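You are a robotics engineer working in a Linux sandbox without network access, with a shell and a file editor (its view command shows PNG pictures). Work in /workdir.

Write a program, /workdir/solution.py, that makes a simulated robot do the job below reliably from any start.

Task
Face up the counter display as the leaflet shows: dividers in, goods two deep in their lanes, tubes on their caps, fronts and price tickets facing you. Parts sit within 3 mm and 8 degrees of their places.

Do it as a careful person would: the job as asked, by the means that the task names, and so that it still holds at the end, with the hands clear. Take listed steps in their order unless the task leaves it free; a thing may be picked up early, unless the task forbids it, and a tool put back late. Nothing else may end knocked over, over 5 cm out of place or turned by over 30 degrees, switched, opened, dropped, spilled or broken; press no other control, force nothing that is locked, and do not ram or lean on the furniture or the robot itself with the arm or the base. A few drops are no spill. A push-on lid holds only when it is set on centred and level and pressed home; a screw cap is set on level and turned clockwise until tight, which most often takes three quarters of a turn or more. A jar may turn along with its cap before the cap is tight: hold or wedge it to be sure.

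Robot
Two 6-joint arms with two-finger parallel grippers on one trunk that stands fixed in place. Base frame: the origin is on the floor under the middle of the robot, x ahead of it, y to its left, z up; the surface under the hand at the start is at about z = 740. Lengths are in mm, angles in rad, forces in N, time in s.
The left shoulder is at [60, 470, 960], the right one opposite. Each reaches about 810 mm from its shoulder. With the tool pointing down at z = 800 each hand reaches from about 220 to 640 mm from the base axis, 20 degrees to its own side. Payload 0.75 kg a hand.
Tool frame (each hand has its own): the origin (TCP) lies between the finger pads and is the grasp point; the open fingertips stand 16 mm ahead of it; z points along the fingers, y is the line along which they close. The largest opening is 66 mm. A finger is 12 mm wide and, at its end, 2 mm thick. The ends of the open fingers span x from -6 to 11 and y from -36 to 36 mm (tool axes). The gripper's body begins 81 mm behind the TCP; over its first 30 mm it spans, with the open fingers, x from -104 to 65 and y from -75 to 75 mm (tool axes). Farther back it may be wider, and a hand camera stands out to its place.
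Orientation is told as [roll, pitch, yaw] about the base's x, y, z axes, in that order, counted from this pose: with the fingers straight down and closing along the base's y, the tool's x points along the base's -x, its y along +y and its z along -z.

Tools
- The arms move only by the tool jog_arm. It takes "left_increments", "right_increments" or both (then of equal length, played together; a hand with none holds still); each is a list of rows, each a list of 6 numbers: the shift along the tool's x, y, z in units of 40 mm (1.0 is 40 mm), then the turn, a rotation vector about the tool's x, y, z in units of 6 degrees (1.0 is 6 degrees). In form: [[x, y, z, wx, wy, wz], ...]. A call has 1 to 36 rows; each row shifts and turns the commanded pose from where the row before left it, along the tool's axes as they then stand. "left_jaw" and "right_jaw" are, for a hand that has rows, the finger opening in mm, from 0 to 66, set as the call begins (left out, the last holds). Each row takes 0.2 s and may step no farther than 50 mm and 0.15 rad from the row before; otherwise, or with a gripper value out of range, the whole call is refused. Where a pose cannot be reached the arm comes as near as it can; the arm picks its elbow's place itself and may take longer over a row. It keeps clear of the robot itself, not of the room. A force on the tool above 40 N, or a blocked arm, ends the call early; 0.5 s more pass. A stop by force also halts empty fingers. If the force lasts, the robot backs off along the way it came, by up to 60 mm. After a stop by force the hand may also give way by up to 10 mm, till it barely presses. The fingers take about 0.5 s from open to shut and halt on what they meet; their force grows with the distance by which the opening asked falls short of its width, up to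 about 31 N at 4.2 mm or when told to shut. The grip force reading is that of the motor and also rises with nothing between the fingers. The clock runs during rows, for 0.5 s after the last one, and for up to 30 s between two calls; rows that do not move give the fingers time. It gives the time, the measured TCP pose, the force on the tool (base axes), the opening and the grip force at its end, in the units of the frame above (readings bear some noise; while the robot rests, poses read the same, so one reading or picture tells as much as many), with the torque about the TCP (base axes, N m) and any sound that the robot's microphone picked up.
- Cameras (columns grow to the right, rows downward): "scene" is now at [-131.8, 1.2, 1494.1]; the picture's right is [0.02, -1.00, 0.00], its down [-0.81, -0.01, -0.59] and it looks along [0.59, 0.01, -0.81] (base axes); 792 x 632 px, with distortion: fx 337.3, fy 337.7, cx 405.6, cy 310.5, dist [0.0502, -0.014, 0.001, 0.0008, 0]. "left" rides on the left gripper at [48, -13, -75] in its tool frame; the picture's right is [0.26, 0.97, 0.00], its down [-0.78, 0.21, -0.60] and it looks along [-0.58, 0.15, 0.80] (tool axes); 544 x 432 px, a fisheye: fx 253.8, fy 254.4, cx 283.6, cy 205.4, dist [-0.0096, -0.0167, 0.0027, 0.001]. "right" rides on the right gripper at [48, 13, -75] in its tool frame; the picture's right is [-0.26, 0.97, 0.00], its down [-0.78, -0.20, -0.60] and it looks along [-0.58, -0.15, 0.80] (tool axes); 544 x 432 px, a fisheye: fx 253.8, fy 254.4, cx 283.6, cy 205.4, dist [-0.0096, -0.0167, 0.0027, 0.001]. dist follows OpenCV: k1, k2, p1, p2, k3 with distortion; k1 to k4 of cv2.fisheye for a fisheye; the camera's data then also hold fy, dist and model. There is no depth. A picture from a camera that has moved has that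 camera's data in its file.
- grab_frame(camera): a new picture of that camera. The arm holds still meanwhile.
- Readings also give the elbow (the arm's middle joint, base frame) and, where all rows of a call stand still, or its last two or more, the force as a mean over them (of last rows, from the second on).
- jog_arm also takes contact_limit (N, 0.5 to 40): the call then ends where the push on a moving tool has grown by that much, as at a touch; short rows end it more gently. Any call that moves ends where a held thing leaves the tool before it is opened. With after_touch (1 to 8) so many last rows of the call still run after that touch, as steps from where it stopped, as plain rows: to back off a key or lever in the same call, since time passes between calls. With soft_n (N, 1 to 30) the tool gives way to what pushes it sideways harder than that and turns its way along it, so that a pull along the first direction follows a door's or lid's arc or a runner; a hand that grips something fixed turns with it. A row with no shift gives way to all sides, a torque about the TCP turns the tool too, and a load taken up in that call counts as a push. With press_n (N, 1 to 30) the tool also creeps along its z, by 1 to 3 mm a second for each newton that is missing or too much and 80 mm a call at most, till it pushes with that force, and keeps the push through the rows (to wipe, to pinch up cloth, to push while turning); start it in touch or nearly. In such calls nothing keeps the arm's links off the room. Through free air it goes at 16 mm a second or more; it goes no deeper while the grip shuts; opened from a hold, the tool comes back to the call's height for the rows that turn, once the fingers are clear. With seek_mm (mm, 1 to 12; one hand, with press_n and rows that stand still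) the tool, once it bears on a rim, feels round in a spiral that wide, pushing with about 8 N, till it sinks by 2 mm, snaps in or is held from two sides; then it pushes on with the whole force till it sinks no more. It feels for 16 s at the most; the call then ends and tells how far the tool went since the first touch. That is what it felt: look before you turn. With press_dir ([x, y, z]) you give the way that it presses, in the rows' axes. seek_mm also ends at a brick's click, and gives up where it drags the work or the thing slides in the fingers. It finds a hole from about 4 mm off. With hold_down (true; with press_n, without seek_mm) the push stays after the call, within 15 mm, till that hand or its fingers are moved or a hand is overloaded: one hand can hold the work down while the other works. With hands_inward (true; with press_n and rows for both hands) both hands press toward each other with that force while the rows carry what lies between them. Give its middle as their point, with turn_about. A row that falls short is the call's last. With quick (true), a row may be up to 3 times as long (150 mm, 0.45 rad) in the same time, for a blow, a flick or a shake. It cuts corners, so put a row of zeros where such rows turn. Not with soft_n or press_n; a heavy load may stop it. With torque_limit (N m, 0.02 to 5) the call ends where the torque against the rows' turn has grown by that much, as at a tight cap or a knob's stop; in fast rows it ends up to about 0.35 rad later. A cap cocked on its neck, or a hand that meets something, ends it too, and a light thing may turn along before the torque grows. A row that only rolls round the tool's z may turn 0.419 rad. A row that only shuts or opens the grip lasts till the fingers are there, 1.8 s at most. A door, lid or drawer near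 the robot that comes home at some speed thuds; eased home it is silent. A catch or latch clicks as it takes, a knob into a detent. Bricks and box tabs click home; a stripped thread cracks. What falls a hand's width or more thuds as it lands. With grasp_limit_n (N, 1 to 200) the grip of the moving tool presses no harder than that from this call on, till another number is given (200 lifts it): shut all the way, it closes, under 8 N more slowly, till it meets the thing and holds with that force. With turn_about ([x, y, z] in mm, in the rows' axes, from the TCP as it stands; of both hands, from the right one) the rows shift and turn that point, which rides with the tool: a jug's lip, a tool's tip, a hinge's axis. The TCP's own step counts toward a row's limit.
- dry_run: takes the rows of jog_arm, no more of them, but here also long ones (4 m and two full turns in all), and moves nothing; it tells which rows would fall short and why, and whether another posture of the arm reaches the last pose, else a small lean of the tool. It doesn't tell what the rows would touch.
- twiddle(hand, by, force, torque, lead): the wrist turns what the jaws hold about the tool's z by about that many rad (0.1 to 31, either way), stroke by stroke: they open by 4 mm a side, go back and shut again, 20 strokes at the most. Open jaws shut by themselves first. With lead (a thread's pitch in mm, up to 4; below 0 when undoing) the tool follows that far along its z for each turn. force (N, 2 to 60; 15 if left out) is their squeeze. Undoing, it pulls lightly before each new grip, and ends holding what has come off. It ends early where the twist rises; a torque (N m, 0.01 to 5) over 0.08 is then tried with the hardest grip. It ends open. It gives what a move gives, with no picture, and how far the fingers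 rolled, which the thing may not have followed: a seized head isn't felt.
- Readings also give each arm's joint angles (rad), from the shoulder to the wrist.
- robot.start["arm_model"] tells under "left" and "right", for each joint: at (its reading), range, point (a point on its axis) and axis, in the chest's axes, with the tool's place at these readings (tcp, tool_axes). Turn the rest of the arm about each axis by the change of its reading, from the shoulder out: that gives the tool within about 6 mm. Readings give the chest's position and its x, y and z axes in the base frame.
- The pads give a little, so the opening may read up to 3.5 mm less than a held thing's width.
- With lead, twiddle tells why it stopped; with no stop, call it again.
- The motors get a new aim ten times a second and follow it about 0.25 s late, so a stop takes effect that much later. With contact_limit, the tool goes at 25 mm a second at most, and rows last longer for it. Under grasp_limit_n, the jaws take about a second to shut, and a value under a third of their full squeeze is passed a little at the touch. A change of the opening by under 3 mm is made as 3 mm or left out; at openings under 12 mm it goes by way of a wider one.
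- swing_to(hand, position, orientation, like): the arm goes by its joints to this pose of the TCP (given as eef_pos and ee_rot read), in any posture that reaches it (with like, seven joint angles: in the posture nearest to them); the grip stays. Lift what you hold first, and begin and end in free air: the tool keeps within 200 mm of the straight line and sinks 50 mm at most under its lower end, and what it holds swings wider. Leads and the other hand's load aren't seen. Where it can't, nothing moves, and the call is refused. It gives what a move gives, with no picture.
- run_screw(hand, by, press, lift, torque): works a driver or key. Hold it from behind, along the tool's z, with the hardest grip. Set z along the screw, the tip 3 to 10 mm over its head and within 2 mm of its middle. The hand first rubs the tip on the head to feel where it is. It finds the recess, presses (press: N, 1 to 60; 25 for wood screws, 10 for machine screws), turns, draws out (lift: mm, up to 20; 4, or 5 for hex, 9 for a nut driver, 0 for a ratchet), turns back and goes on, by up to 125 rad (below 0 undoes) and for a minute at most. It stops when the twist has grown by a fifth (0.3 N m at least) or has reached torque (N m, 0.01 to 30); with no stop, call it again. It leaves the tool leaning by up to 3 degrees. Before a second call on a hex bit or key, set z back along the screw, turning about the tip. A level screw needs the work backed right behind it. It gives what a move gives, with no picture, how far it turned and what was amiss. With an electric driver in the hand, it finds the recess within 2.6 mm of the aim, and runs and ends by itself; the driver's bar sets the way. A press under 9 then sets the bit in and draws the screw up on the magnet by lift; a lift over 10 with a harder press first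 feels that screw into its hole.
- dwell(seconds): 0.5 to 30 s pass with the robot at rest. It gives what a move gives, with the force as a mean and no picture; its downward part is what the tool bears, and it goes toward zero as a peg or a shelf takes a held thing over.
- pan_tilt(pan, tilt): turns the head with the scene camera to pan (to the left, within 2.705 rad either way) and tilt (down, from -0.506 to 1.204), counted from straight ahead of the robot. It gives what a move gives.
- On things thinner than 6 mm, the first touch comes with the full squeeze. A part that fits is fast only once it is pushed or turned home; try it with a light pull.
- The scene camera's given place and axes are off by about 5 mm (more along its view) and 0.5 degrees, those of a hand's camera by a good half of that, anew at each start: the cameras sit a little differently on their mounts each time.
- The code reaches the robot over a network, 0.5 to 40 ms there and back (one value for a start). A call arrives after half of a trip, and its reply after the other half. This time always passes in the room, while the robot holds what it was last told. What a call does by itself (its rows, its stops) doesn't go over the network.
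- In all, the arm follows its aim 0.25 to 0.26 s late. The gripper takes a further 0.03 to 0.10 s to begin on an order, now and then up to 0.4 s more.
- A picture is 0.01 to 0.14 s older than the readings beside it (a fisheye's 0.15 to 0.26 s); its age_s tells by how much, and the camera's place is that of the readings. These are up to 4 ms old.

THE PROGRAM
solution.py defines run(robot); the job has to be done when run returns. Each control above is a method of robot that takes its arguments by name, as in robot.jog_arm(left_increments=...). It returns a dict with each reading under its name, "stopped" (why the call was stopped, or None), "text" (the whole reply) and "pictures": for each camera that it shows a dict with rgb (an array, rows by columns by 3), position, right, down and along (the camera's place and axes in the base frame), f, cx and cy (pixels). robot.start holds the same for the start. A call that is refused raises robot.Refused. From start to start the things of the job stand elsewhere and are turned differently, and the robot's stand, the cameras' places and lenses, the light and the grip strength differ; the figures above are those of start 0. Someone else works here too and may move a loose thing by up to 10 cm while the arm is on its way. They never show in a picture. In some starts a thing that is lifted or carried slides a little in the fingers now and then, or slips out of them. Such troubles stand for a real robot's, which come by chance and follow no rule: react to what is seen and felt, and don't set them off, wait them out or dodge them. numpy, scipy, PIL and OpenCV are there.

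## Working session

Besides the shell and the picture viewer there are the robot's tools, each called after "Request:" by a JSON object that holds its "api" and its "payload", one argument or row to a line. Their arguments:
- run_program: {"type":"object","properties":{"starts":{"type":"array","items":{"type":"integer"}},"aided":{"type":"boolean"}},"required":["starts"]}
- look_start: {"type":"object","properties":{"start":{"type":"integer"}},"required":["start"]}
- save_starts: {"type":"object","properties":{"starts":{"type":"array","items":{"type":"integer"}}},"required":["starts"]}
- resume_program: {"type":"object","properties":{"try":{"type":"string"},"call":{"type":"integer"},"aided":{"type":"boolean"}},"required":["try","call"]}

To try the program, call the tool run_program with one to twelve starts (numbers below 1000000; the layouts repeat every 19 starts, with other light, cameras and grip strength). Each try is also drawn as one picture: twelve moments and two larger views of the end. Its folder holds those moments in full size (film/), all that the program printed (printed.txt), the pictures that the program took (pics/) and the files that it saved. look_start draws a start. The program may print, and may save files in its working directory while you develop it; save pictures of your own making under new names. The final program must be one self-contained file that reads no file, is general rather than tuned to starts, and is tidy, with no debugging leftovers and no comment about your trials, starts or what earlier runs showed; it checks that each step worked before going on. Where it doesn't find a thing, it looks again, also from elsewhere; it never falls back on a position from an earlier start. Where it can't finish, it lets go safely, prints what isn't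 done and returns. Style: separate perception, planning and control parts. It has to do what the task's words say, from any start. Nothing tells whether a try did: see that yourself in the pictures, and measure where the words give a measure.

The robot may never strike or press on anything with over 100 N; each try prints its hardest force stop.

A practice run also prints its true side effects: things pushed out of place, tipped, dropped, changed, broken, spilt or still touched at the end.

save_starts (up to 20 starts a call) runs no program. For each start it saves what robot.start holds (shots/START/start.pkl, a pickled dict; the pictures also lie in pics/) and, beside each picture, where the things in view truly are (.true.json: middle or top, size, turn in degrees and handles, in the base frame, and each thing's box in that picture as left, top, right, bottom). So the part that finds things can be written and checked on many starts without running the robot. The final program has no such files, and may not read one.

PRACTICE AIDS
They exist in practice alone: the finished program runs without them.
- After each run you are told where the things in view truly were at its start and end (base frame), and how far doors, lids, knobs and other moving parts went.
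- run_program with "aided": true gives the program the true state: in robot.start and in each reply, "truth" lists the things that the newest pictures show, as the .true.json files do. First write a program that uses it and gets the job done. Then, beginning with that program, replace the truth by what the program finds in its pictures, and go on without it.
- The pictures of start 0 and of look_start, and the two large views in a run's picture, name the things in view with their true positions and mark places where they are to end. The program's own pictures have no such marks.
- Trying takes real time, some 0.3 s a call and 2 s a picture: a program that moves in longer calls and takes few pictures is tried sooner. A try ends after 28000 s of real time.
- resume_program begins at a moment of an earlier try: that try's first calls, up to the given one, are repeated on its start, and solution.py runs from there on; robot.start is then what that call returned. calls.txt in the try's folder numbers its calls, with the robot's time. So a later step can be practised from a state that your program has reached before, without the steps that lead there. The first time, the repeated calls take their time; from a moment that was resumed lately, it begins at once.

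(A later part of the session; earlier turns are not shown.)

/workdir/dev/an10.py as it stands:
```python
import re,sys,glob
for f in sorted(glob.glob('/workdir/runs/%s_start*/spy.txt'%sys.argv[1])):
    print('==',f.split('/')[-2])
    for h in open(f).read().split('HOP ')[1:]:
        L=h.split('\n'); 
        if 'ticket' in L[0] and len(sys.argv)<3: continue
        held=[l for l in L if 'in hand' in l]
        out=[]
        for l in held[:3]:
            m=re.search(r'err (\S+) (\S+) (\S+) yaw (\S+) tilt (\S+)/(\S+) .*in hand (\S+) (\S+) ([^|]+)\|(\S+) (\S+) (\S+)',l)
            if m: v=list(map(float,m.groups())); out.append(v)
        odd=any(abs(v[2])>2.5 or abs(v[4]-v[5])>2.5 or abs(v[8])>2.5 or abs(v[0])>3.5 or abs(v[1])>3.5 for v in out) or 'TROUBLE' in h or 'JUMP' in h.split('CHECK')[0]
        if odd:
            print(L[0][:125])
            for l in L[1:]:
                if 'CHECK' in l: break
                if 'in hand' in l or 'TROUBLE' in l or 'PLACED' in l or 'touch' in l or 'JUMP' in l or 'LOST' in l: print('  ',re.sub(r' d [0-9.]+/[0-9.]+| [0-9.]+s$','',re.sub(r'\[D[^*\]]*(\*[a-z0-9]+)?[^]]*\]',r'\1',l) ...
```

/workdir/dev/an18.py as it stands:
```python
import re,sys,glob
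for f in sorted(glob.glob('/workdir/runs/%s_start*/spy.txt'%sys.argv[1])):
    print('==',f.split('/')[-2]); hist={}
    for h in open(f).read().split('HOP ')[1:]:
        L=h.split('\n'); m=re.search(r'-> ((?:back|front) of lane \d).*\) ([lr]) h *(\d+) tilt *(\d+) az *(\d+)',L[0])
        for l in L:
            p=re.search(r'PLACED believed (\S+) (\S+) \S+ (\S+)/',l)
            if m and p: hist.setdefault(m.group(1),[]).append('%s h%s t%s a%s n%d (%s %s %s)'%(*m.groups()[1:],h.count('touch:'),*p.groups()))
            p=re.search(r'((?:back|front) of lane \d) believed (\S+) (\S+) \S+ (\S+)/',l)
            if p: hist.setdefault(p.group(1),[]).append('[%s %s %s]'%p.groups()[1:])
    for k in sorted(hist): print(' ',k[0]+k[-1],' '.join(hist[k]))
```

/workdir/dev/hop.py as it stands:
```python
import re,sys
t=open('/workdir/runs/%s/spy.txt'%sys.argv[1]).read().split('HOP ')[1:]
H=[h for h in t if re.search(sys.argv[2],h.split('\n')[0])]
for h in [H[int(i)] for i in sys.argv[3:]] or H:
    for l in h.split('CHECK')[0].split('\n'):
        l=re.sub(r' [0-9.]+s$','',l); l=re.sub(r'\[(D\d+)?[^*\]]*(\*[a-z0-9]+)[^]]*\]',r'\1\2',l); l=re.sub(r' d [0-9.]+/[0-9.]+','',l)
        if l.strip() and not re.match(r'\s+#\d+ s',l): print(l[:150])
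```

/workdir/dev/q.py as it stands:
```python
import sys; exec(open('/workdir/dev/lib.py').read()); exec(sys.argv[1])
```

```bash
cd /workdir; tail -50 runs/021_start26/spy.txt | cut -c1-170; python dev/an18.py 021
```

```text
  #72 l d 0.2/0.0 [D84 *ld85] err 0.7 -0.5 -2.3 yaw -0.0 tilt 0/0.1 at 167.6 79.5 18.2 in hand -1.0 -0.1 1.7|0.1 -0.6 0.1 0.5s
  #75 r d 0.3/0.0 [D82] err 1.1 -0.1 0.5 yaw -0.1 tilt 0/0.2 at 168.1 79.9 20.0 0.4s
  #76 l d 0.3/0.0 [D84 *ld93] err 0.9 0.7 -0.4 yaw -0.2 tilt 0/0.2 at 167.9 80.9 19.1 0.4s
  #78 r d 0.3/0.1 [D86] err 1.0 0.7 -0.4 yaw -0.2 tilt 0/0.2 at 167.9 80.9 19.1 0.3s
  #79 l d 0.2/0.0 [D85 *ld91] err 0.9 0.7 -0.5 yaw -0.2 tilt 0/0.5 at 167.9 80.9 19.0 0.4s
  PLACED believed -0.1 0.9 -1.0 -0/1 true -1.0 0.0 -0.5 0/0
HOP #79 t=180 lane divider       [ 305. -429.] -> groove 2         ( 168    0    0) r h 47 tilt 30 az   0 lift 30 tw 0 lean 0 cost 2.7
  #83 s d 0.0/0.0 [D92]  0.5s
  #84 r d 1.0/0.3 [D78 *ld81] err 0.3 -0.8 0.4 yaw 0.2 tilt 0/0.0 at -49.8 -127.7 -0.1 0.6s
  #86 r d 0.5/0.1 [D83 *ld78] err 0.2 -0.7 0.4 yaw 0.3 tilt 0/0.1 at -49.9 -127.6 -0.1 0.4s
  holds: gap 2.7 (width 3.8) grip 34.0
  watcher far 426 az -91 elev 46 across 0.70
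  #93 r d 0.2/0.0 [D89 *ld82] err 0.5 -0.1 -0.0 yaw 0.1 tilt 0/0.1 at 141.4 -0.1 101.5 in hand -0.6 -0.2 0.3|0.0 -0.1 -0.1 0.7s
  #94 l d 1.2/0.2 [D81 *ld63] err 0.6 -0.2 -0.7 yaw 0.2 tilt 0/0.6 at 141.2 -0.2 101.8 in hand -0.2 -0.2 0.1|0.0 -0.7 -0.1 0.6s
  #96 r d 1.4/0.2 [D85] err 0.6 -0.2 -0.4 yaw -0.2 tilt 0/0.4 at 166.4 -1.3 41.1 in hand -0.2 -0.2 0.1|0.1 -0.7 -0.1 0.5s
  #97 l d 0.2/0.0 [D87 *ld37] err -0.4 -1.2 -1.5 yaw -0.2 tilt 1/0.4 at 166.4 -1.3 41.0 in hand -0.2 -0.2 0.1|0.1 -0.7 -0.1 1.1s
  #102 r d 0.5/0.1 [D83] err 0.6 0.2 -0.1 yaw -0.0 tilt 1/0.7 at 169.8 0.2 33.4 in hand -0.2 -0.2 0.1|0.1 -0.6 -0.1 0.5s
  #103 l d 0.2/0.0 [D84 *ld45] err 0.5 0.2 -0.1 yaw -0.0 tilt 1/0.6 at 169.7 0.2 33.4 in hand -0.3 -0.2 0.1|0.1 -0.7 -0.1 0.6s
  #106 r d 0.4/0.1 [D83] err -0.1 -0.1 -0.4 yaw -0.1 tilt 1/0.4 at 168.1 0.0 20.1 in hand -0.3 -0.2 0.0|0.1 -0.7 -0.1 0.5s
  #107 l d 0.2/0.0 [D83 *ld94] err 0.0 0.0 -0.9 yaw -0.1 tilt 1/0.8 at 168.3 0.1 19.6 in hand -0.6 -0.2 0.5|0.1 -0.3 -0.1 0.4s
  #110 r d 0.5/0.1 [D89] err 1.0 -0.0 0.5 yaw -0.0 tilt 0/0.2 at 168.0 -0.0 20.0 0.6s
  #111 l d 0.2/0.0 [D82 *ld94] err 0.9 0.6 -0.1 yaw 0.1 tilt 0/0.2 at 167.8 0.8 19.4 0.5s
  #113 r d 0.6/0.1 [D91] err 0.9 0.6 -0.1 yaw 0.1 tilt 0/0.2 at 167.8 0.8 19.4 0.6s
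  #114 l d 0.2/0.0 [D84 *ld94] err 0.8 0.6 -0.2 yaw 0.1 tilt 0/0.5 at 167.8 0.9 19.3 0.4s
  PLACED believed -0.2 0.9 -0.7 0/1 true -1.0 0.0 -0.5 0/0
  #118 r d 0.8/0.1 [D86 wt48]  0.9s
  #120 r d 0.6/0.1 [D82 nt37]  1.4s
  CHECK step 1 False
    groove 1 believed 0.1 1.2 -1.0 -0/1 true -1.0 0.0 -0.5 0/0
    groove 2 believed -0.3 0.7 -1.3 -0/1 true -1.0 0.0 -0.5 0/0
  #122 r d 0.4/0.1 [D86]  0.7s
  #125 r d 1.7/0.2 [D85]  0.7s
  #127 r d 1.2/0.3 [D76]  0.8s
  #129 r d 0.4/0.1 [D67]  0.7s
  #131 r d 0.5/0.1 [D80 wt49]  0.8s
  #133 r d 0.5/0.1 [D80]  1.6s
  CHECK step 1 False
    groove 1 believed 0.1 0.7 -1.2 0/1 true -1.0 0.0 -0.5 0/0
    groove 2 believed -0.2 0.6 -1.4 -0/1 true -1.0 0.0 -0.5 0/0
  #135 r d 0.3/0.0 [D75]  0.7s
  #137 r d 0.7/0.2 [D76]  0.7s
  #139 r d 0.3/0.1 [D76]  0.6s
  #141 r d 0.3/0.1 [D79]  0.6s
  #143 r d 0.2/0.0 [D81]  0.8s
  #145 r d 0.4/0.1 [D76]  0.6s
  CHECK step 1 False
    groove 1 believed -0.0 0.2 -1.2 0/0 true -1.0 0.0 -0.5 0/0
    groove 2 believed -0.2 0.4 -1.5 -0/0 true -1.0 0.0 -0.5 0/0
Not done: groove 3 has no lane divider; back of lane 1 has no orange tube; back of lane 2 has no navy tube; back of lane 3 has no white tube; back of lane 4 has no green 
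END calls 146 hops 2 t 346 real 383 cpu 68
== 021_start26
== 021_start27
  b1 l h92 t68 a120 n1 (-0.5 0.2 3) [0.3 0.3 7] l h92 t68 a120 n3 (1.5 -0.1 0) [1.6 0.1 0] [1.9 0.3 -0]
  b2 l h92 t68 a165 n2 (-0.2 1.1 2) [-0.3 1.2 1] [-0.6 1.3 1] [-1.1 1.0 -0]
  b3 r h92 t56 a60 n3 (0.3 -0.2 -3) [0.2 0.0 -3] [0.1 0.2 -3] [0.2 0.4 -3]
  b4 r h116 t62 a90 n1 (-0.5 0.9 -0) [-0.8 1.1 0] [-0.9 1.4 -0] [-1.4 1.0 0]
  f1 r h92 t56 a30 n1 (2.6 0.6 -1) l h92 t62 a0 n1 (-1.8 -1.3 -2) l h92 t62 a0 n2 (-1.0 -0.0 -0) [-0.6 0.5 -1] [-0.7 0.6 -2]
  f2 r h80 t62 a0 n2 (1.2 0.1 0) [1.3 0.2 0] [1.4 0.4 1]
  f3 l h92 t62 a150 n2 (0.3 1.0 1) [0.2 1.0 0] [0.5 1.1 0]
  f4 r h116 t38 a0 n1 (0.4 -0.1 -0) [0.0 0.1 0] [0.4 0.0 0]
== 021_start28
  b1 l h92 t62 a150 n1 (0.3 0.3 2) [0.5 0.5 3] [0.0 1.0 3]
  b2 r h80 t62 a0 n1 (0.6 -0.2 -2) [0.5 -0.2 -2] [0.3 0.0 0]
  b3 r h92 t56 a150 n1 (-0.9 0.5 1) [-0.9 0.6 2] [-1.3 0.8 1]
  b4 r h116 t25 a0 n1 (-0.5 0.2 0) [-1.1 0.3 0] [-1.4 0.3 -0]
  f1 l h184 t62 a90 n2 (0.1 -1.4 -0) [0.2 -1.3 -0] [0.4 -1.1 -1]
  f2 l h92 t56 a165 n1 (1.4 1.0 1) r h92 t56 a0 n1 (-0.5 0.2 0) [-0.2 0.2 1] [-0.3 0.2 2]
  f3 r h171 t25 a90 n1 (0.9 0.5 -1) [0.9 0.8 -1] [0.6 0.5 0]
  f4 r h116 t38 a0 n1 (0.1 0.9 -0) [-0.4 1.2 0] [-0.0 1.1 0]
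== 021_start29
  b1 l h92 t62 a105 n1 (0.0 -1.2 -1) [0.2 -1.2 -0] [0.0 -1.1 -1]
  b2 l h92 t62 a165 n2 (2.8 0.0 -1) r h92 t68 a15 n2 (0.1 0.8 -1) [-0.1 1.0 -0] [-0.2 1.2 2]
  b3 r h92 t56 a75 n1 (0.4 -0.3 -1) [-0.1 -0.0 -1] [-0.3 0.7 -1]
  b4 r h116 t62 a90 n1 (-0.4 0.1 0) [-0.5 0.5 0] [-1.5 0.3 -0]
  f1 l h184 t62 a90 n3 (1.4 -2.2 -0) l h92 t56 a0 n1 (-2.8 0.4 1) l h92 t62 a0 n1 (-0.5 0.8 -0) [-0.1 1.5 -2] [0.1 1.4 -2]
  f2 r h80 t62 a0 n1 (0.3 0.9 1) [0.4 1.0 1] [0.4 1.0 2]
  f3 l h92 t62 a150 n1 (2.2 0.4 1) r h92 t62 a165 n1 (-0.6 1.7 -0) [-0.9 1.7 0] [-0.5 1.7 0]
  f4 r h116 t25 a0 n2 (0.1 -1.5 -1) [-0.2 -1.4 -0] [0.0 -1.4 -0]
== 021_start30
  b1 l h92 t75 a135 n1 (0.5 0.0 -0) [0.9 0.1 -1] [0.5 -0.4 -1]
  b2 l h92 t68 a165 n1 (0.4 0.2 2) [0.5 0.4 2] [0.7 -0.0 1]
  b3 r h92 t56 a60 n2 (-0.1 -0.5 -1) [-0.7 -0.2 -0] [-0.1 0.1 0]
  b4 r h116 t38 a90 n1 (-0.4 0.8 0) [-0.4 1.0 0] [-1.4 1.0 1]
  f1 l h181 t86 a90 n2 (0.5 -0.0 -0) [0.5 -0.0 -0] [0.2 -0.3 -0]
  f2 l h92 t56 a150 n1 (1.2 -1.2 -0) l h194 t62 a90 n3 (0.1 0.1 1) [0.7 -0.1 1] [0.3 -0.4 1]
  f3 l h92 t62 a150 n1 (3.1 0.0 1) r h92 t62 a150 n1 (-3.6 1.8 0) r h92 t56 a150 n1 (-2.6 0.6 1) r h92 t62 a150 n1 (1.6 -0.8 1) [1.7 -0.5 1] [1.6 -0.5 2]
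  f4 r h116 t62 a0 n1 (-0.4 1.0 -0) [-0.4 1.1 0] [-0.1 1.3 0]
```

View /workdir/runs/021_start26/film.png

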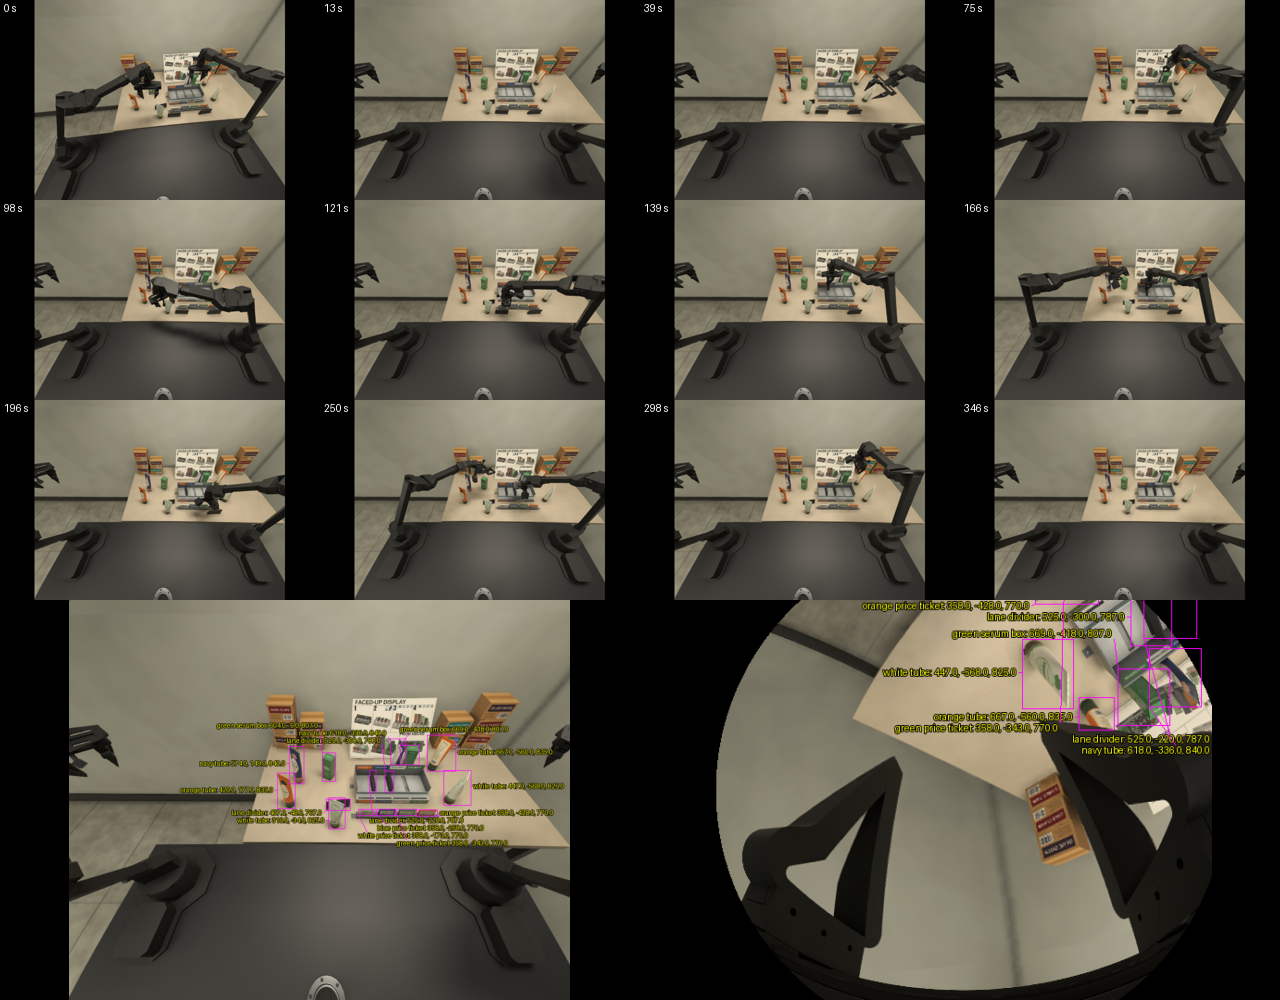

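```bash
cd /workdir && head -32 runs/021_start26/spy.txt | cut -c1-200; python dev/q.py "
L=load('/workdir/runs/021_start26')
P=[n for n in L['notes'] if n['kind']=='pic']
for n in P[2:20]+P[-14:]:
    print(n['call'],n['hand'],[(np.round(p[:2,3]).tolist(),round(yaw_of(p)/DEG),m) for k,p,m in n['things'] if 'divider' in k],[k for k,p,m in n['things'] if m])
"
```

```text
  #8 l d 6.7/2.4 [D85]  0.2s
  #11 r d 7.0/2.7 [D78]  0.2s
  #11 s d 1.7/0.1 [D91]  9.9s
  #13 r d 1.2/0.3 [D84]  1.5s
  #15 r d 1.3/0.2 [D72 wt49]  [gsb JUMP 6] 2.2s
  #17 r d 0.7/0.1 [D84 wt50]  2.4s
  #19 r d 1.3/0.1 [D74 ld39]  2.2s
  #21 r d 0.3/0.1 [D81 ld8]  1.9s
  #23 r d 0.4/0.2 [D80]  1.2s
  #25 r d 0.5/0.1 [D85]  [ld TURN 165] [ld JUMP 12] 5.2s
  #27 r d 0.5/0.1 [D79]  1.0s
  #29 r d 0.7/0.2 [D71]  0.8s
  #31 r d 0.4/0.1 [D75]  1.0s
  #33 r d 0.6/0.2 [D78]  0.8s
  #35 r d 0.6/0.1 [D75]  1.1s
  #37 r d 1.0/0.2 [D87]  1.0s
  #39 r d 1.6/0.2 [D72 wt21]  1.2s
  #41 r d 1.0/0.1 [D68]  0.6s
HOP #41 t=108 lane divider       [ 302. -154.] -> groove 1         ( 168   80    0) r h 47 tilt  0 az 180 lift 30 tw 0 lean 0 cost 2.2
  #44 s d 0.0/0.0 [D93 *ld100]  0.5s
  #45 r d 1.0/0.1 [D83 *ld66] err 0.2 0.2 0.5 yaw -0.1 tilt 0/0.0 at -52.8 147.2 0.0 0.9s
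  #47 r d 0.3/0.0 [D88 *ld62] err 0.2 0.1 0.5 yaw -0.1 tilt 0/0.0 at -52.9 147.1 0.0 0.7s
  holds: gap 2.7 (width 3.8) grip 33.1
  watcher far 399 az -80 elev 44 across 0.70
  #54 r d 1.1/0.2 [D87 *ld77] err 0.4 -0.1 0.6 yaw -0.1 tilt 1/0.8 at 169.7 78.7 110.1 in hand -1.0 -0.2 -0.1|0.2 -0.5 0.0 0.5s
  #55 l d 2.4/0.8 [D84 *ld60] err 0.2 -0.1 0.6 yaw -0.1 tilt 1/0.6 at 169.3 78.7 110.1 in hand -0.9 -0.2 -0.1|0.2 -0.3 0.0 0.7s
  #57 r d 0.9/0.2 [D80] err 0.8 -1.1 -0.0 yaw 0.2 tilt 0/0.2 at 167.7 78.8 41.5 in hand -0.9 -0.2 -0.1|0.2 -0.3 0.0 0.4s
  #58 l d 0.5/0.1 [D85 *ld38] err 1.0 -1.1 -0.4 yaw 0.2 tilt 0/0.4 at 168.0 78.8 41.1 in hand -1.0 -0.2 0.3|0.2 -0.5 0.1 1.7s
  #63 r d 0.2/0.0 [D81] err 0.6 -0.4 -0.2 yaw -0.3 tilt 1/0.5 at 169.7 80.7 33.3 in hand -1.0 -0.2 0.3|0.2 -0.5 0.1 0.4s
  #64 l d 0.2/0.0 [D86 *ld53] err 0.5 -0.3 -1.0 yaw -0.4 tilt 1/0.7 at 169.8 80.8 32.5 in hand -0.9 -0.2 1.2|0.2 -0.8 0.1 0.6s
  #67 r d 0.1/0.0 [D80] err 0.7 -0.3 -1.3 yaw 0.0 tilt 0/0.6 at 168.9 79.7 32.2 in hand -0.9 -0.2 1.3|0.2 -0.8 0.1 0.4s
  #68 l d 0.2/0.0 [D86 *ld52] err 0.7 -0.3 -1.4 yaw 0.0 tilt 0/0.5 at 168.9 79.7 32.1 in hand -0.9 -0.2 1.3|0.2 -0.7 0.1 0.6s
11 scene [([303.0, -154.0], -91, False), ([307.0, -434.0], -87, False), ([0.0, 0.0], 0, True)] ['navy tube', 'lane divider']
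13 right [([303.0, -154.0], -91, False), ([306.0, -433.0], -86, False), ([0.0, 0.0], 0, True)] ['navy tube', 'lane divider']
15 right [([302.0, -153.0], -91, False), ([305.0, -430.0], -86, False), ([0.0, 0.0], 0, True)] ['navy tube', 'lane divider']
17 right [([302.0, -153.0], -91, False), ([304.0, -429.0], -86, False), ([0.0, 0.0], 0, True)] ['navy tube', 'lane divider']
19 right [([302.0, -153.0], -91, False), ([304.0, -429.0], -86, False), ([600.0, -394.0], -89, False)] []
21 right [([302.0, -153.0], -91, False), ([305.0, -429.0], -86, False), ([600.0, -394.0], -89, False)] []
23 right [([302.0, -153.0], -91, False), ([305.0, -429.0], -86, False), ([600.0, -394.0], -90, False)] []
25 right [([302.0, -153.0], -91, False), ([305.0, -429.0], -86, False), ([597.0, -382.0], 75, False)] []
27 right [([302.0, -154.0], -91, False), ([305.0, -429.0], -86, False), ([597.0, -382.0], 75, False)] []
29 right [([302.0, -154.0], -91, False), ([305.0, -429.0], -86, False), ([597.0, -382.0], 75, False)] []
31 right [([302.0, -154.0], -91, False), ([305.0, -429.0], -86, False), ([597.0, -382.0], 75, False)] []
33 right [([302.0, -154.0], -91, False), ([305.0, -429.0], -86, False), ([597.0, -382.0], 75, False)] []
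35 right [([302.0, -154.0], -91, False), ([305.0, -429.0], -86, False), ([597.0, -382.0], 75, False)] []
37 right [([302.0, -154.0], -91, False), ([305.0, -429.0], -86, False), ([597.0, -382.0], 75, False)] []
39 right [([302.0, -154.0], -91, False), ([305.0, -429.0], -86, False), ([597.0, -382.0], 75, False)] []
41 right [([302.0, -154.0], -91, False), ([305.0, -429.0], -86, False), ([597.0, -382.0], 75, False)] []
44 scene [([302.0, -154.0], -91, False), ([305.0, -429.0], -86, False), ([597.0, -382.0], 75, False)] []
45 right [([302.0, -154.0], -91, False), ([305.0, -429.0], -86, False), ([597.0, -382.0], 75, False)] []
118 right [([523.0, -220.0], 0, False), ([522.0, -300.0], 0, False), ([597.0, -382.0], 75, False)] []
120 right [([523.0, -220.0], 0, False), ([522.0, -301.0], 0, False), ([597.0, -382.0], 75, False)] []
122 right [([523.0, -220.0], 0, False), ([523.0, -301.0], 0, False), ([597.0, -382.0], 75, False)] []
125 right [([523.0, -220.0], 0, False), ([522.0, -300.0], 0, False), ([597.0, -382.0], 75, False)] []
127 right [([523.0, -220.0], 0, False), ([523.0, -301.0], 0, False), ([597.0, -382.0], 75, False)] []
129 right [([523.0, -220.0], 0, False), ([523.0, -301.0], 0, False), ([597.0, -382.0], 75, False)] []
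131 right [([523.0, -220.0], 0, False), ([522.0, -301.0], 0, False), ([597.0, -382.0], 75, False)] []
133 right [([523.0, -221.0], 0, False), ([522.0, -301.0], 0, False), ([597.0, -382.0], 75, False)] []
135 right [([523.0, -221.0], 0, False), ([523.0, -301.0], 0, False), ([597.0, -382.0], 75, False)] []
137 right [([523.0, -221.0], 0, False), ([523.0, -301.0], 0, False), ([597.0, -382.0], 75, False)] []
139 right [([523.0, -221.0], 0, False), ([523.0, -301.0], 0, False), ([597.0, -382.0], 75, False)] []
141 right [([523.0, -221.0], 0, False), ([523.0, -301.0], 0, False), ([597.0, -382.0], 75, False)] []
143 right [([523.0, -221.0], 0, False), ([523.0, -301.0], 0, False), ([597.0, -382.0], 75, False)] []
145 right [([523.0, -221.0], 0, False), ([523.0, -301.0], 0, False), ([597.0, -382.0], 75, False)] []
```

```bash
cd /workdir && python dev/hop.py 021_start28 "" | grep -B9 -A12 STOPPED | cut -c1-170; python dev/q.py "calls('/workdir/runs/021_start28',564,573); calls('/workdir/runs/021_start28',689,697)"
```

```text
  #540 r D89*wt63 err 0.0 -0.2 0.0 yaw 0.3 tilt 0/0.2 at -68.9 44.6 0.0
  holds: gap 6.8 (width 6.0) grip 22.2
  watcher far 424 az 2 elev 14 across 0.97
  #550 r [D89] err 1.0 0.1 -0.8 yaw 0.9 tilt 1/0.4 at 136.7 -62.0 134.2 in hand -0.8 0.0 1.1|0.4 -0.2 0.1
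  #551 l D78*wt78 err 1.0 0.5 -0.6 yaw 0.9 tilt 1/0.6 at 136.8 -60.9 134.4 in hand -1.0 -0.0 0.8|0.4 0.2 0.1
  #553 r [D89] err 0.6 0.1 0.3 yaw -0.1 tilt 1/0.2 at 134.4 -40.1 42.3 in hand -1.0 -0.0 0.7|0.4 0.2 0.1
  #554 l D77*wt70 err 0.6 0.0 0.0 yaw -0.1 tilt 1/0.1 at 134.4 -39.9 42.0 in hand -1.5 -0.0 0.8|0.4 0.4 0.1
  #564 r [D89] err 5.2 0.9 -0.5 yaw -0.3 tilt 3/1.1 at 141.6 -37.2 40.5 in hand -1.5 -0.0 0.8|0.4 0.4 0.1
  #565 l D76*wt68 err 5.3 0.5 -0.2 yaw -0.3 tilt 3/1.0 at 141.7 -37.7 40.8 in hand -1.5 0.0 0.5|0.4 0.3 0.1
STOPPED 569 jog_arm stopped in row 3 (right hand): the force on the tool passed its limit at 40 N (the readings are from after the stop); the commande
  watcher far 268 az 21 elev 29 across 0.84
  #580 r [D93] err 4.6 2.4 -2.0 yaw 0.3 tilt 4/0.4 at -57.1 26.9 75.0 in hand -1.5 0.0 0.5|0.4 0.2 0.1
  #581 l D87*wt60 err 4.7 1.9 -0.9 yaw 0.3 tilt 4/0.8 at -56.7 25.8 76.1 in hand -0.8 -0.0 -0.3|0.4 -0.2 0.1
  #583 r [D88] err 3.6 1.8 -0.4 yaw 0.2 tilt 4/0.2 at -70.3 44.5 10.6 in hand -0.8 -0.0 -0.3|0.4 -0.2 0.1
  #584 l D82*wt64 err 4.1 2.1 0.5 yaw 0.1 tilt 4/0.1 at -71.1 45.1 11.5 in hand -0.4 0.0 -1.0|0.5 0.1 0.2
  touch: pressure 0.6 -> 6.3 in 1, height 1.7 off -1.5 -0.4
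  #589 r D89*wt53 err 0.2 -0.1 -0.0 yaw 0.2 tilt 0/0.0 at -77.9 38.8 -0.0 [wt JUMP 9]
  #590 l D83*wt75 err 0.3 -0.1 -0.0 yaw 0.1 tilt 0/0.0 at -77.9 38.8 -0.0
  #592 r D91*wt59 err 0.2 -0.1 -0.0 yaw 0.2 tilt 0/0.0 at -78.0 38.8 -0.0
  #593 l D83*wt81 err 0.2 -0.1 0.0 yaw 0.1 tilt 0/0.0 at -78.0 38.8 0.0
  TROUBLE #594 the right arm was stopped: stopped in row 3 (right hand): the force on the tool passed its limit at 40 N (the readings are from after t
Trying anew, for the right arm was stopped: stopped in row 3 (right hand): the force on the tool passed its limit at 40 N (the readings are from after
--
  #664 l D87*ot72 err -0.6 -0.6 0.0 yaw -0.6 tilt 0/0.2 at -70.5 -47.8 0.0
  holds: gap 7.0 (width 6.0) grip 21.9
  watcher far 232 az -3 elev 18 across 0.95
  #675 l [D86] err 2.3 -0.5 6.2 yaw -0.3 tilt 2/0.6 at 135.3 163.3 111.2 in hand -0.2 0.0 0.8|0.3 -0.4 0.2
  #676 r D93*ot85 err 2.4 0.7 1.5 yaw -0.3 tilt 2/0.5 at 135.2 164.9 106.5 in hand -4.3 -0.0 2.1|0.3 -0.8 0.2
  #678 l [D94] err 4.6 0.9 2.2 yaw -0.2 tilt 2/0.9 at 136.8 117.0 47.2 in hand -4.3 -0.0 2.1|0.3 -0.8 0.2
  #679 r D93*ot84 err 4.1 -0.8 0.5 yaw -0.3 tilt 2/1.0 at 136.0 116.0 45.5 in hand -5.5 0.1 3.0|0.2 -0.5 0.1
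  #689 l [D91] err 7.4 -0.4 -0.1 yaw -0.3 tilt 5/1.3 at 142.2 116.7 43.9 in hand -5.6 0.1 3.2|0.2 -0.5 0.1
  #690 r D93*ot79 err 7.1 -0.6 0.1 yaw -0.4 tilt 5/1.4 at 141.5 116.2 44.1 in hand -5.6 0.2 2.9|0.0 -0.3 -0.1
STOPPED 693 jog_arm stopped in row 3 (left hand): the force on the tool passed its limit at 40 N (the readings are from after the stop); the commanded
  watcher far 217 az 60 elev 27 across 0.82
  #701 l [D90 wt39] err -3.4 -2.9 -0.2 yaw 0.2 tilt 2/0.4 at -97.4 -17.6 51.8 in hand -5.6 0.2 2.9|0.0 -0.3 -0.1
  #702 r D94*ot79 err -1.9 -3.7 0.0 yaw 0.2 tilt 2/1.2 at -94.7 -19.1 52.0 in hand -5.4 0.0 3.1|0.1 0.5 0.3
  #704 l [D88 ld44] err -1.7 -2.2 0.6 yaw 0.2 tilt 1/0.8 at -70.9 -53.6 14.6 in hand -5.4 0.0 3.1|0.1 0.5 0.3
  #705 r D93*ot82 err -1.3 -1.7 0.6 yaw 0.1 tilt 1/0.4 at -70.4 -52.4 14.6 in hand -5.2 -0.1 3.4|0.2 0.2 0.5
  touch: pressure -0.7 -> 4.5 in 1, height 1.3 off -1.9 -3.2
  #710 l D86*ot66 err -0.3 -0.2 0.0 yaw 0.5 tilt 0/0.2 at -70.1 -47.3 0.0
  #711 r D91*ot97 err -0.1 0.0 0.0 yaw 0.3 tilt 0/0.2 at -70.0 -47.1 0.0
  #713 l D85*ot60 err -0.1 0.1 0.0 yaw 0.2 tilt 0/0.2 at -70.0 -47.1 0.0
  #714 r D90*ot98 err -0.0 0.2 0.0 yaw 0.1 tilt 0/0.2 at -69.9 -47.0 0.0
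  TROUBLE #715 the left arm was stopped: stopped in row 3 (left hand): the force on the tool passed its limit at 40 N (the readings are from after the
Trying anew, for the left arm was stopped: stopped in row 3 (left hand): the force on the tool passed its limit at 40 N (the readings are from after t
564 pic
565 pic
566 jog_a r 5  pos  496.3 -137.4  948.6 rot    2.5   23.8  -88.8 F    5.5   -0.2   30.4 gap 6.8 22.2  
567 jog_a r 5  pos  495.6 -137.5  948.7 rot    2.3   23.8  -88.7 F    0.0   -3.6   30.5 gap 6.8 22.0  
568 jog_a r 5  pos  496.6 -137.1  948.3 rot    2.5   23.9  -88.7 F    7.3    0.2   37.3 gap 6.8 21.9  
569 jog_a r 5  pos  496.9 -137.0  947.3 rot    2.7   23.9  -88.3 F    0.7    0.9   -0.1 gap 7.4 22.0 stopped in row 3 (right hand): the force on the tool passed its limit at 40 N (the readings are from after the stop); the commanded pose is now the measured one 
570 swing r 0  pos  496.9 -137.0  947.3 rot    2.6   23.9  -88.3 F   -1.4   -0.2   -2.4 gap 7.4 22.0  
571 jog_a r 18  pos  497.9 -158.7 1038.1 rot    2.8   23.8  -88.8 F   -2.2   -1.5   -3.4 gap 7.4 21.6  
572 jog_a l 10  pos  189.1  -98.7 1044.6 rot  -67.8   -1.1   45.1 F    0.7   -4.5    0.3 gap 66.0 0.0  
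573 jog_a l 32  pos  356.2  534.4 1044.6 rot   14.7  -13.4   25.6 F   -1.1   -0.2   -2.5 gap 66.0 0.1  
689 pic
690 pic
691 jog_a l 5  pos  506.8   31.3  981.1 rot    6.2   65.4   99.4 F   -1.0    1.3   33.0 gap 4.4 22.6  
692 jog_a l 5  pos  506.6   30.8  981.1 rot    6.2   65.4   99.4 F    5.0    0.1   37.3 gap 4.4 21.7  
693 jog_a l 5  pos  505.6   31.0  981.7 rot    6.1   65.4   99.0 F   -3.9    2.2   -1.4 gap 4.8 22.1 stopped in row 3 (left hand): the force on the tool passed its limit at 40 N (the readings are from after the stop); the commanded pose is now the measured one 
694 swing l 0  pos  505.0   29.7  982.7 rot    6.6   65.3   99.4 F   -4.2    2.7   -2.5 gap 4.8 22.7  
695 jog_a l 18  pos  504.1   71.7 1044.9 rot    5.8   65.7   98.1 F    2.9   -0.6   -2.1 gap 4.8 22.1  
696 jog_a r 25  pos  360.0 -404.3  969.3 rot   -5.0   -4.3  -29.6 F    1.4    0.3   -1.1 gap 65.6 0.0  
697 jog_a r 15  pos  256.0 -610.9 1131.3 rot   -2.2  -19.0  -33.4 F    0.3    0.0   -0.1 gap 65.6 0.1  
```

```bash
cd /workdir && python dev/hop.py 021_start30 "" | grep -B3 -A3 "TROUBLE" | cut -c1-170; python dev/an10.py 021 | head -60
```

```text
  #804 l D91*ot93 err 0.3 -1.0 -0.1 yaw 1.2 tilt 0/0.0 at 206.8 -346.8 -0.1
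  #806 r D77*ot68 err 0.3 -1.3 -0.1 yaw 1.1 tilt 0/0.0 at 206.8 -347.2 -0.1
  #807 l D93*ot82 err 0.4 -1.3 -0.1 yaw 1.1 tilt 0/0.0 at 206.9 -347.2 -0.1
  TROUBLE #808 the right arm finds no free way
Trying anew, for the right arm finds no free way.
#808 t=1845 orange tube        [ 614. -401.] -> spot             ( -74 -110   -3) r h 92 tilt 62 az 105 lift 30 tw 0 lean 0 cost 10.0
  TROUBLE #812 the right arm finds no free way
Trying anew, for the right arm finds no free way.
#812 t=1867 orange tube        [ 614. -401.] -> spot             ( -74 -110   -3) r h191 tilt 25 az  90 lift 30 tw 0 lean 0 cost 10.8
  #817 r *ot47 err 0.5 -1.3 -0.1 yaw 1.0 tilt 0/0.0 at 207.0 -347.1 -0.1
== 021_start26
== 021_start27
#30 t=85 lane divider       [ 358. -345.] -> groove 3         ( 168  -80  180) r h 47 tilt 30 az 180 lift 30 tw 0 lean 0 cost
     #45 r *ld98 err 0.7 -0.6 0.1 yaw 0.1 tilt 1/0.6 at 144.9 -79.4 105.6 in hand -0.8 -0.2 1.3|0.1 0.1 -0.0
     #46 l *ld45 err 0.7 -0.6 0.2 yaw 0.1 tilt 1/0.7 at 144.9 -79.4 105.7 in hand -0.8 -0.2 1.2|0.1 0.2 -0.0
     #48 r  err -0.3 -0.1 3.3 yaw 0.3 tilt 2/0.1 at 167.7 -79.2 42.8 in hand -0.8 -0.2 1.2|0.1 0.2 -0.0
     #49 l *ld37 err -0.4 -0.1 2.3 yaw 0.3 tilt 2/0.6 at 167.2 -79.1 41.8 in hand -1.2 -0.3 2.1|0.1 -0.5 -0.1
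     #51 r  err -0.1 0.4 2.5 yaw -0.3 tilt 3/0.3 at 169.0 -79.7 34.0 in hand -1.2 -0.3 2.1|0.1 -0.5 -0.1
     #52 l *ld49 err 0.1 0.4 1.2 yaw -0.3 tilt 3/0.4 at 169.3 -79.6 32.7 in hand -1.7 -0.3 3.3|0.2 -0.4 -0.1
     #55 r  err 0.3 0.8 0.8 yaw 0.1 tilt 0/0.3 at 168.4 -79.2 22.3 in hand -1.7 -0.3 3.2|0.2 -0.4 -0.1
     #56 l  err -0.1 0.8 0.6 yaw 0.1 tilt 0/0.2 at 167.8 -79.2 22.1 in hand -2.1 -0.3 3.2|0.2 -0.6 -0.1
     PLACED believed -1.2 1.0 -0.5 0/1 true -1.0 0.0 -0.5 0/0
#149 t=325 navy tube          [675.  77.] -> spot             ( 213  451  -53) l h192 tilt 74 az  90 lift 112 tw 18 lean 0 co
     #164 l [] err 0.8 0.2 -0.1 yaw 2.2 tilt 0/0.1 at 172.4 421.8 43.9 in hand 1.3 0.0 -0.7|0.7 0.1 -0.1
     #166 l [] err 0.6 0.1 -0.4 yaw 1.3 tilt 1/0.5 at 209.4 453.2 11.6 in hand 1.3 0.0 -0.7|0.7 0.1 -0.1
     touch: pressure 0.1 -> 3.7 in 1, height -0.3 off -0.3 0.7
     #171 l [gsb34 *nt64] err 0.2 0.5 -0.0 yaw 0.3 tilt 0/0.1 at 212.0 451.4 -0.0 [gsb TURN 78] [gsb JUMP 22]
     #176 l   [gsb TURN 78] [gsb JUMP 22]
#342 t=747 navy tube          [ 680. -198.] -> spot             ( -66  -82  104) r h194 tilt 62 az  90 lift 30 tw 35 lean 0 c
     #361 r  err -3.6 -4.7 -1.1 yaw 0.6 tilt 4/0.1 at -109.0 -90.2 53.9 in hand -1.1 0.0 -0.0|0.3 0.4 0.5
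     #362 l *nt92 err 2.1 -3.1 -0.8 yaw 0.6 tilt 4/3.7 at -97.2 -86.9 54.4 in hand -1.3 -0.0 0.1|0.3 4.0 0.6 [nt JUMP 6]
     #364 r  err 1.7 -2.3 0.0 yaw 0.4 tilt 2/0.5 at -64.1 -77.4 13.0 in hand -1.3 -0.0 0.1|0.3 4.0 0.6
     #365 l *nt82 err 2.5 -2.1 -0.3 yaw 0.3 tilt 2/0.9 at -62.7 -77.0 12.7 in hand -1.5 -0.0 0.5|0.2 4.4 0.7
     touch: pressure -1.3 -> 7.6 in 2, height -0.1 off 1.3 -0.2
     #371 r *nt45 err 7.8 0.6 0.0 yaw 1.8 tilt 0/0.0 at -61.8 -76.0 0.0 [nt JUMP 7]
     #372 l *nt91 err 1.2 -1.9 0.0 yaw -0.2 tilt 0/0.0 at -68.3 -78.5 0.0 [nt JUMP 7]
#409 t=922 green serum box    [ 425. -477.] -> back of lane 4   ( 194 -120    0) r h116 tilt 62 az  90 lift 30 tw 0 lean 0 co
     #427 r *gsb80 err 1.2 0.3 -1.1 yaw -0.1 tilt 1/1.4 at 195.4 -162.7 107.4 in hand -5.5 -0.2 2.4|-0.0 0.6 -0.1 [gsb JUMP 5]
     #428 l *gsb95 err 1.4 -0.3 -0.5 yaw -0.1 tilt 1/1.4 at 195.7 -163.6 108.1 in hand -5.3 -0.2 1.9|-0.1 0.3 -0.2
     #430 r *gsb84 err 1.3 -0.1 -0.9 yaw -0.1 tilt 1/0.7 at 192.9 -116.6 41.6 in hand -5.5 -0.2 2.3|-0.2 0.5 -0.2
     #431 l *gsb72 err 1.3 -0.6 -0.9 yaw -0.1 tilt 1/0.7 at 192.8 -117.3 41.6 in hand -5.7 -0.2 2.0|-0.2 0.4 -0.2
     #436 r *gsb83 err 0.7 -0.4 -1.0 yaw -0.2 tilt 1/0.6 at 194.6 -118.7 33.5 in hand -5.6 -0.3 2.3|-0.2 0.5 -0.3
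     #437 l *gsb76 err 0.7 -0.6 -1.0 yaw -0.2 tilt 1/0.6 at 194.6 -118.9 33.5 in hand -5.7 -0.3 2.1|-0.2 0.5 -0.3
     touch: pressure 5.0 -> 8.5 in 1, height -0.4 off 0.0 1.1
     PLACED believed -0.5 0.9 -0.0 -0/0 true -1.7 1.0 -0.5 0/0
== 021_start28
#108 t=233 lane divider       [400. -97.] -> groove 1         ( 168   80  180) r h 47 tilt 30 az 180 lift 30 tw 0 lean 0 cost
     #121 r *ld51 err -4.4 -0.5 17.0 yaw -0.2 tilt 18/0.3 at 145.5 79.7 104.5 in hand -0.6 0.4 1.5|-0.0 -0.2 0.1
     #122 l *ld68 err 1.5 -0.3 -0.5 yaw -0.3 tilt 18/17.0 at 158.5 79.8 88.2 in hand -10.5 0.3 17.0|0.0 16.7 0.2 [ld JUMP 18]
     #130 r *ld98 err -0.5 0.5 0.9 yaw -0.4 tilt 1/0.6 at -67.7 -61.7 78.4 in hand -11.0 -0.1 16.6|-0.1 17.2 0.0
     #131 l *ld71 err -0.5 0.1 0.6 yaw -0.5 tilt 1/0.5 at -67.6 -62.1 78.1 in hand -10.6 -0.2 16.9|-0.1 17.1 0.1
     #133 r *ld95 err -0.2 -0.6 0.7 yaw -0.1 tilt 1/0.1 at -68.3 -73.6 12.2 in hand -10.8 -0.3 16.9|-0.2 17.2 0.1
     #134 l *ld50 err -0.2 -0.4 0.3 yaw -0.1 tilt 1/0.3 at -68.2 -73.5 11.8 in hand -11.1 -0.3 17.2|-0.2 17.3 0.1
     touch: pressure -0.6 -> 7.7 in 2, height -0.6 off -1.4 -2.2
#144 t=324 lane divider       [ 287. -170.] -> groove 1         ( 168   80  180) r h 47 tilt 30 az 180 lift 30 tw 0 lean 0 co
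     #161 r *ld81 err 0.2 -0.6 4.5 yaw 0.0 tilt 3/0.3 at 145.3 79.5 103.0 in hand 0.2 0.1 1.3|0.0 0.6 0.0
     #162 l *ld50 err 0.1 -0.6 -1.1 yaw 0.1 tilt 3/3.0 at 146.4 79.4 98.4 in hand -3.0 0.2 4.8|0.0 3.3 -0.0
     #164 r  err 0.7 -0.7 -1.2 yaw -0.1 tilt 0/0.2 at 167.6 79.2 41.3 in hand -3.0 0.2 4.8|0.0 3.3 -0.0
     #165 l *ld37 err 0.7 -0.7 -1.1 yaw -0.1 tilt 0/0.2 at 167.6 79.2 41.4 in hand -3.0 0.2 4.7|0.0 3.3 -0.0
     #175 r  err 0.8 -0.6 -0.8 yaw 0.1 tilt 0/0.1 at 166.7 79.4 28.7 in hand -3.0 0.2 4.7|0.0 3.3 -0.0
     #176 l *ld53 err 0.8 -0.5 -1.5 yaw 0.1 tilt 0/0.1 at 166.7 79.5 28.0 in hand -3.2 0.1 5.3|0.1 3.3 -0.0
     #184 r  err -0.1 -0.5 -1.3 yaw 0.1 tilt 1/0.5 at 168.0 80.7 33.2 in hand -3.2 0.1 5.3|0.1 3.4 -0.0
     #185 l *ld45 err 0.1 -0.5 -1.1 yaw 0.1 tilt 1/0.6 at 168.2 80.7 33.4 in hand -3.0 0.1 5.2|0.1 3.5 -0.0
     #188 r  err 0.9 -0.6 -0.8 yaw 0.3 tilt 0/0.4 at 169.0 80.4 18.7 in hand -3.1 0.1 5.2|0.1 3.5 -0.0
     #189 l *ld84 err 0.7 -0.6 -0.9 yaw 0.3 tilt 0/0.2 at 168.8 80.3 18.6 in hand -3.2 0.1 5.2|0.1 3.3 -0.0
     PLACED believed 0.3 0.8 -0.9 -0/0 true 0.0 1.0 -0.5 0/0
#394 t=869 green serum box    [294. 157.] -> front of lane 4  ( 137 -120    0) r h116 tilt 38 az   0 lift 30 tw 0 lean 0 cost
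     #407 r *gsb98 err 0.6 -0.1 -1.1 yaw 0.1 tilt 1/0.5 at 106.9 -119.3 125.4 in hand -2.4 -0.3 3.2|-0.0 0.4 -0.1
     #408 l *gsb75 err 0.6 -0.3 -0.6 yaw 0.1 tilt 1/0.6 at 106.9 -119.6 125.9 in hand -2.1 -0.3 2.9|-0.1 0.4 -0.1
     #410 r *gsb99 err 1.4 -0.2 -1.4 yaw 0.1 tilt 0/0.3 at 137.5 -120.4 43.1 in hand -2.3 -0.4 3.1|-0.2 0.5 -0.2
```

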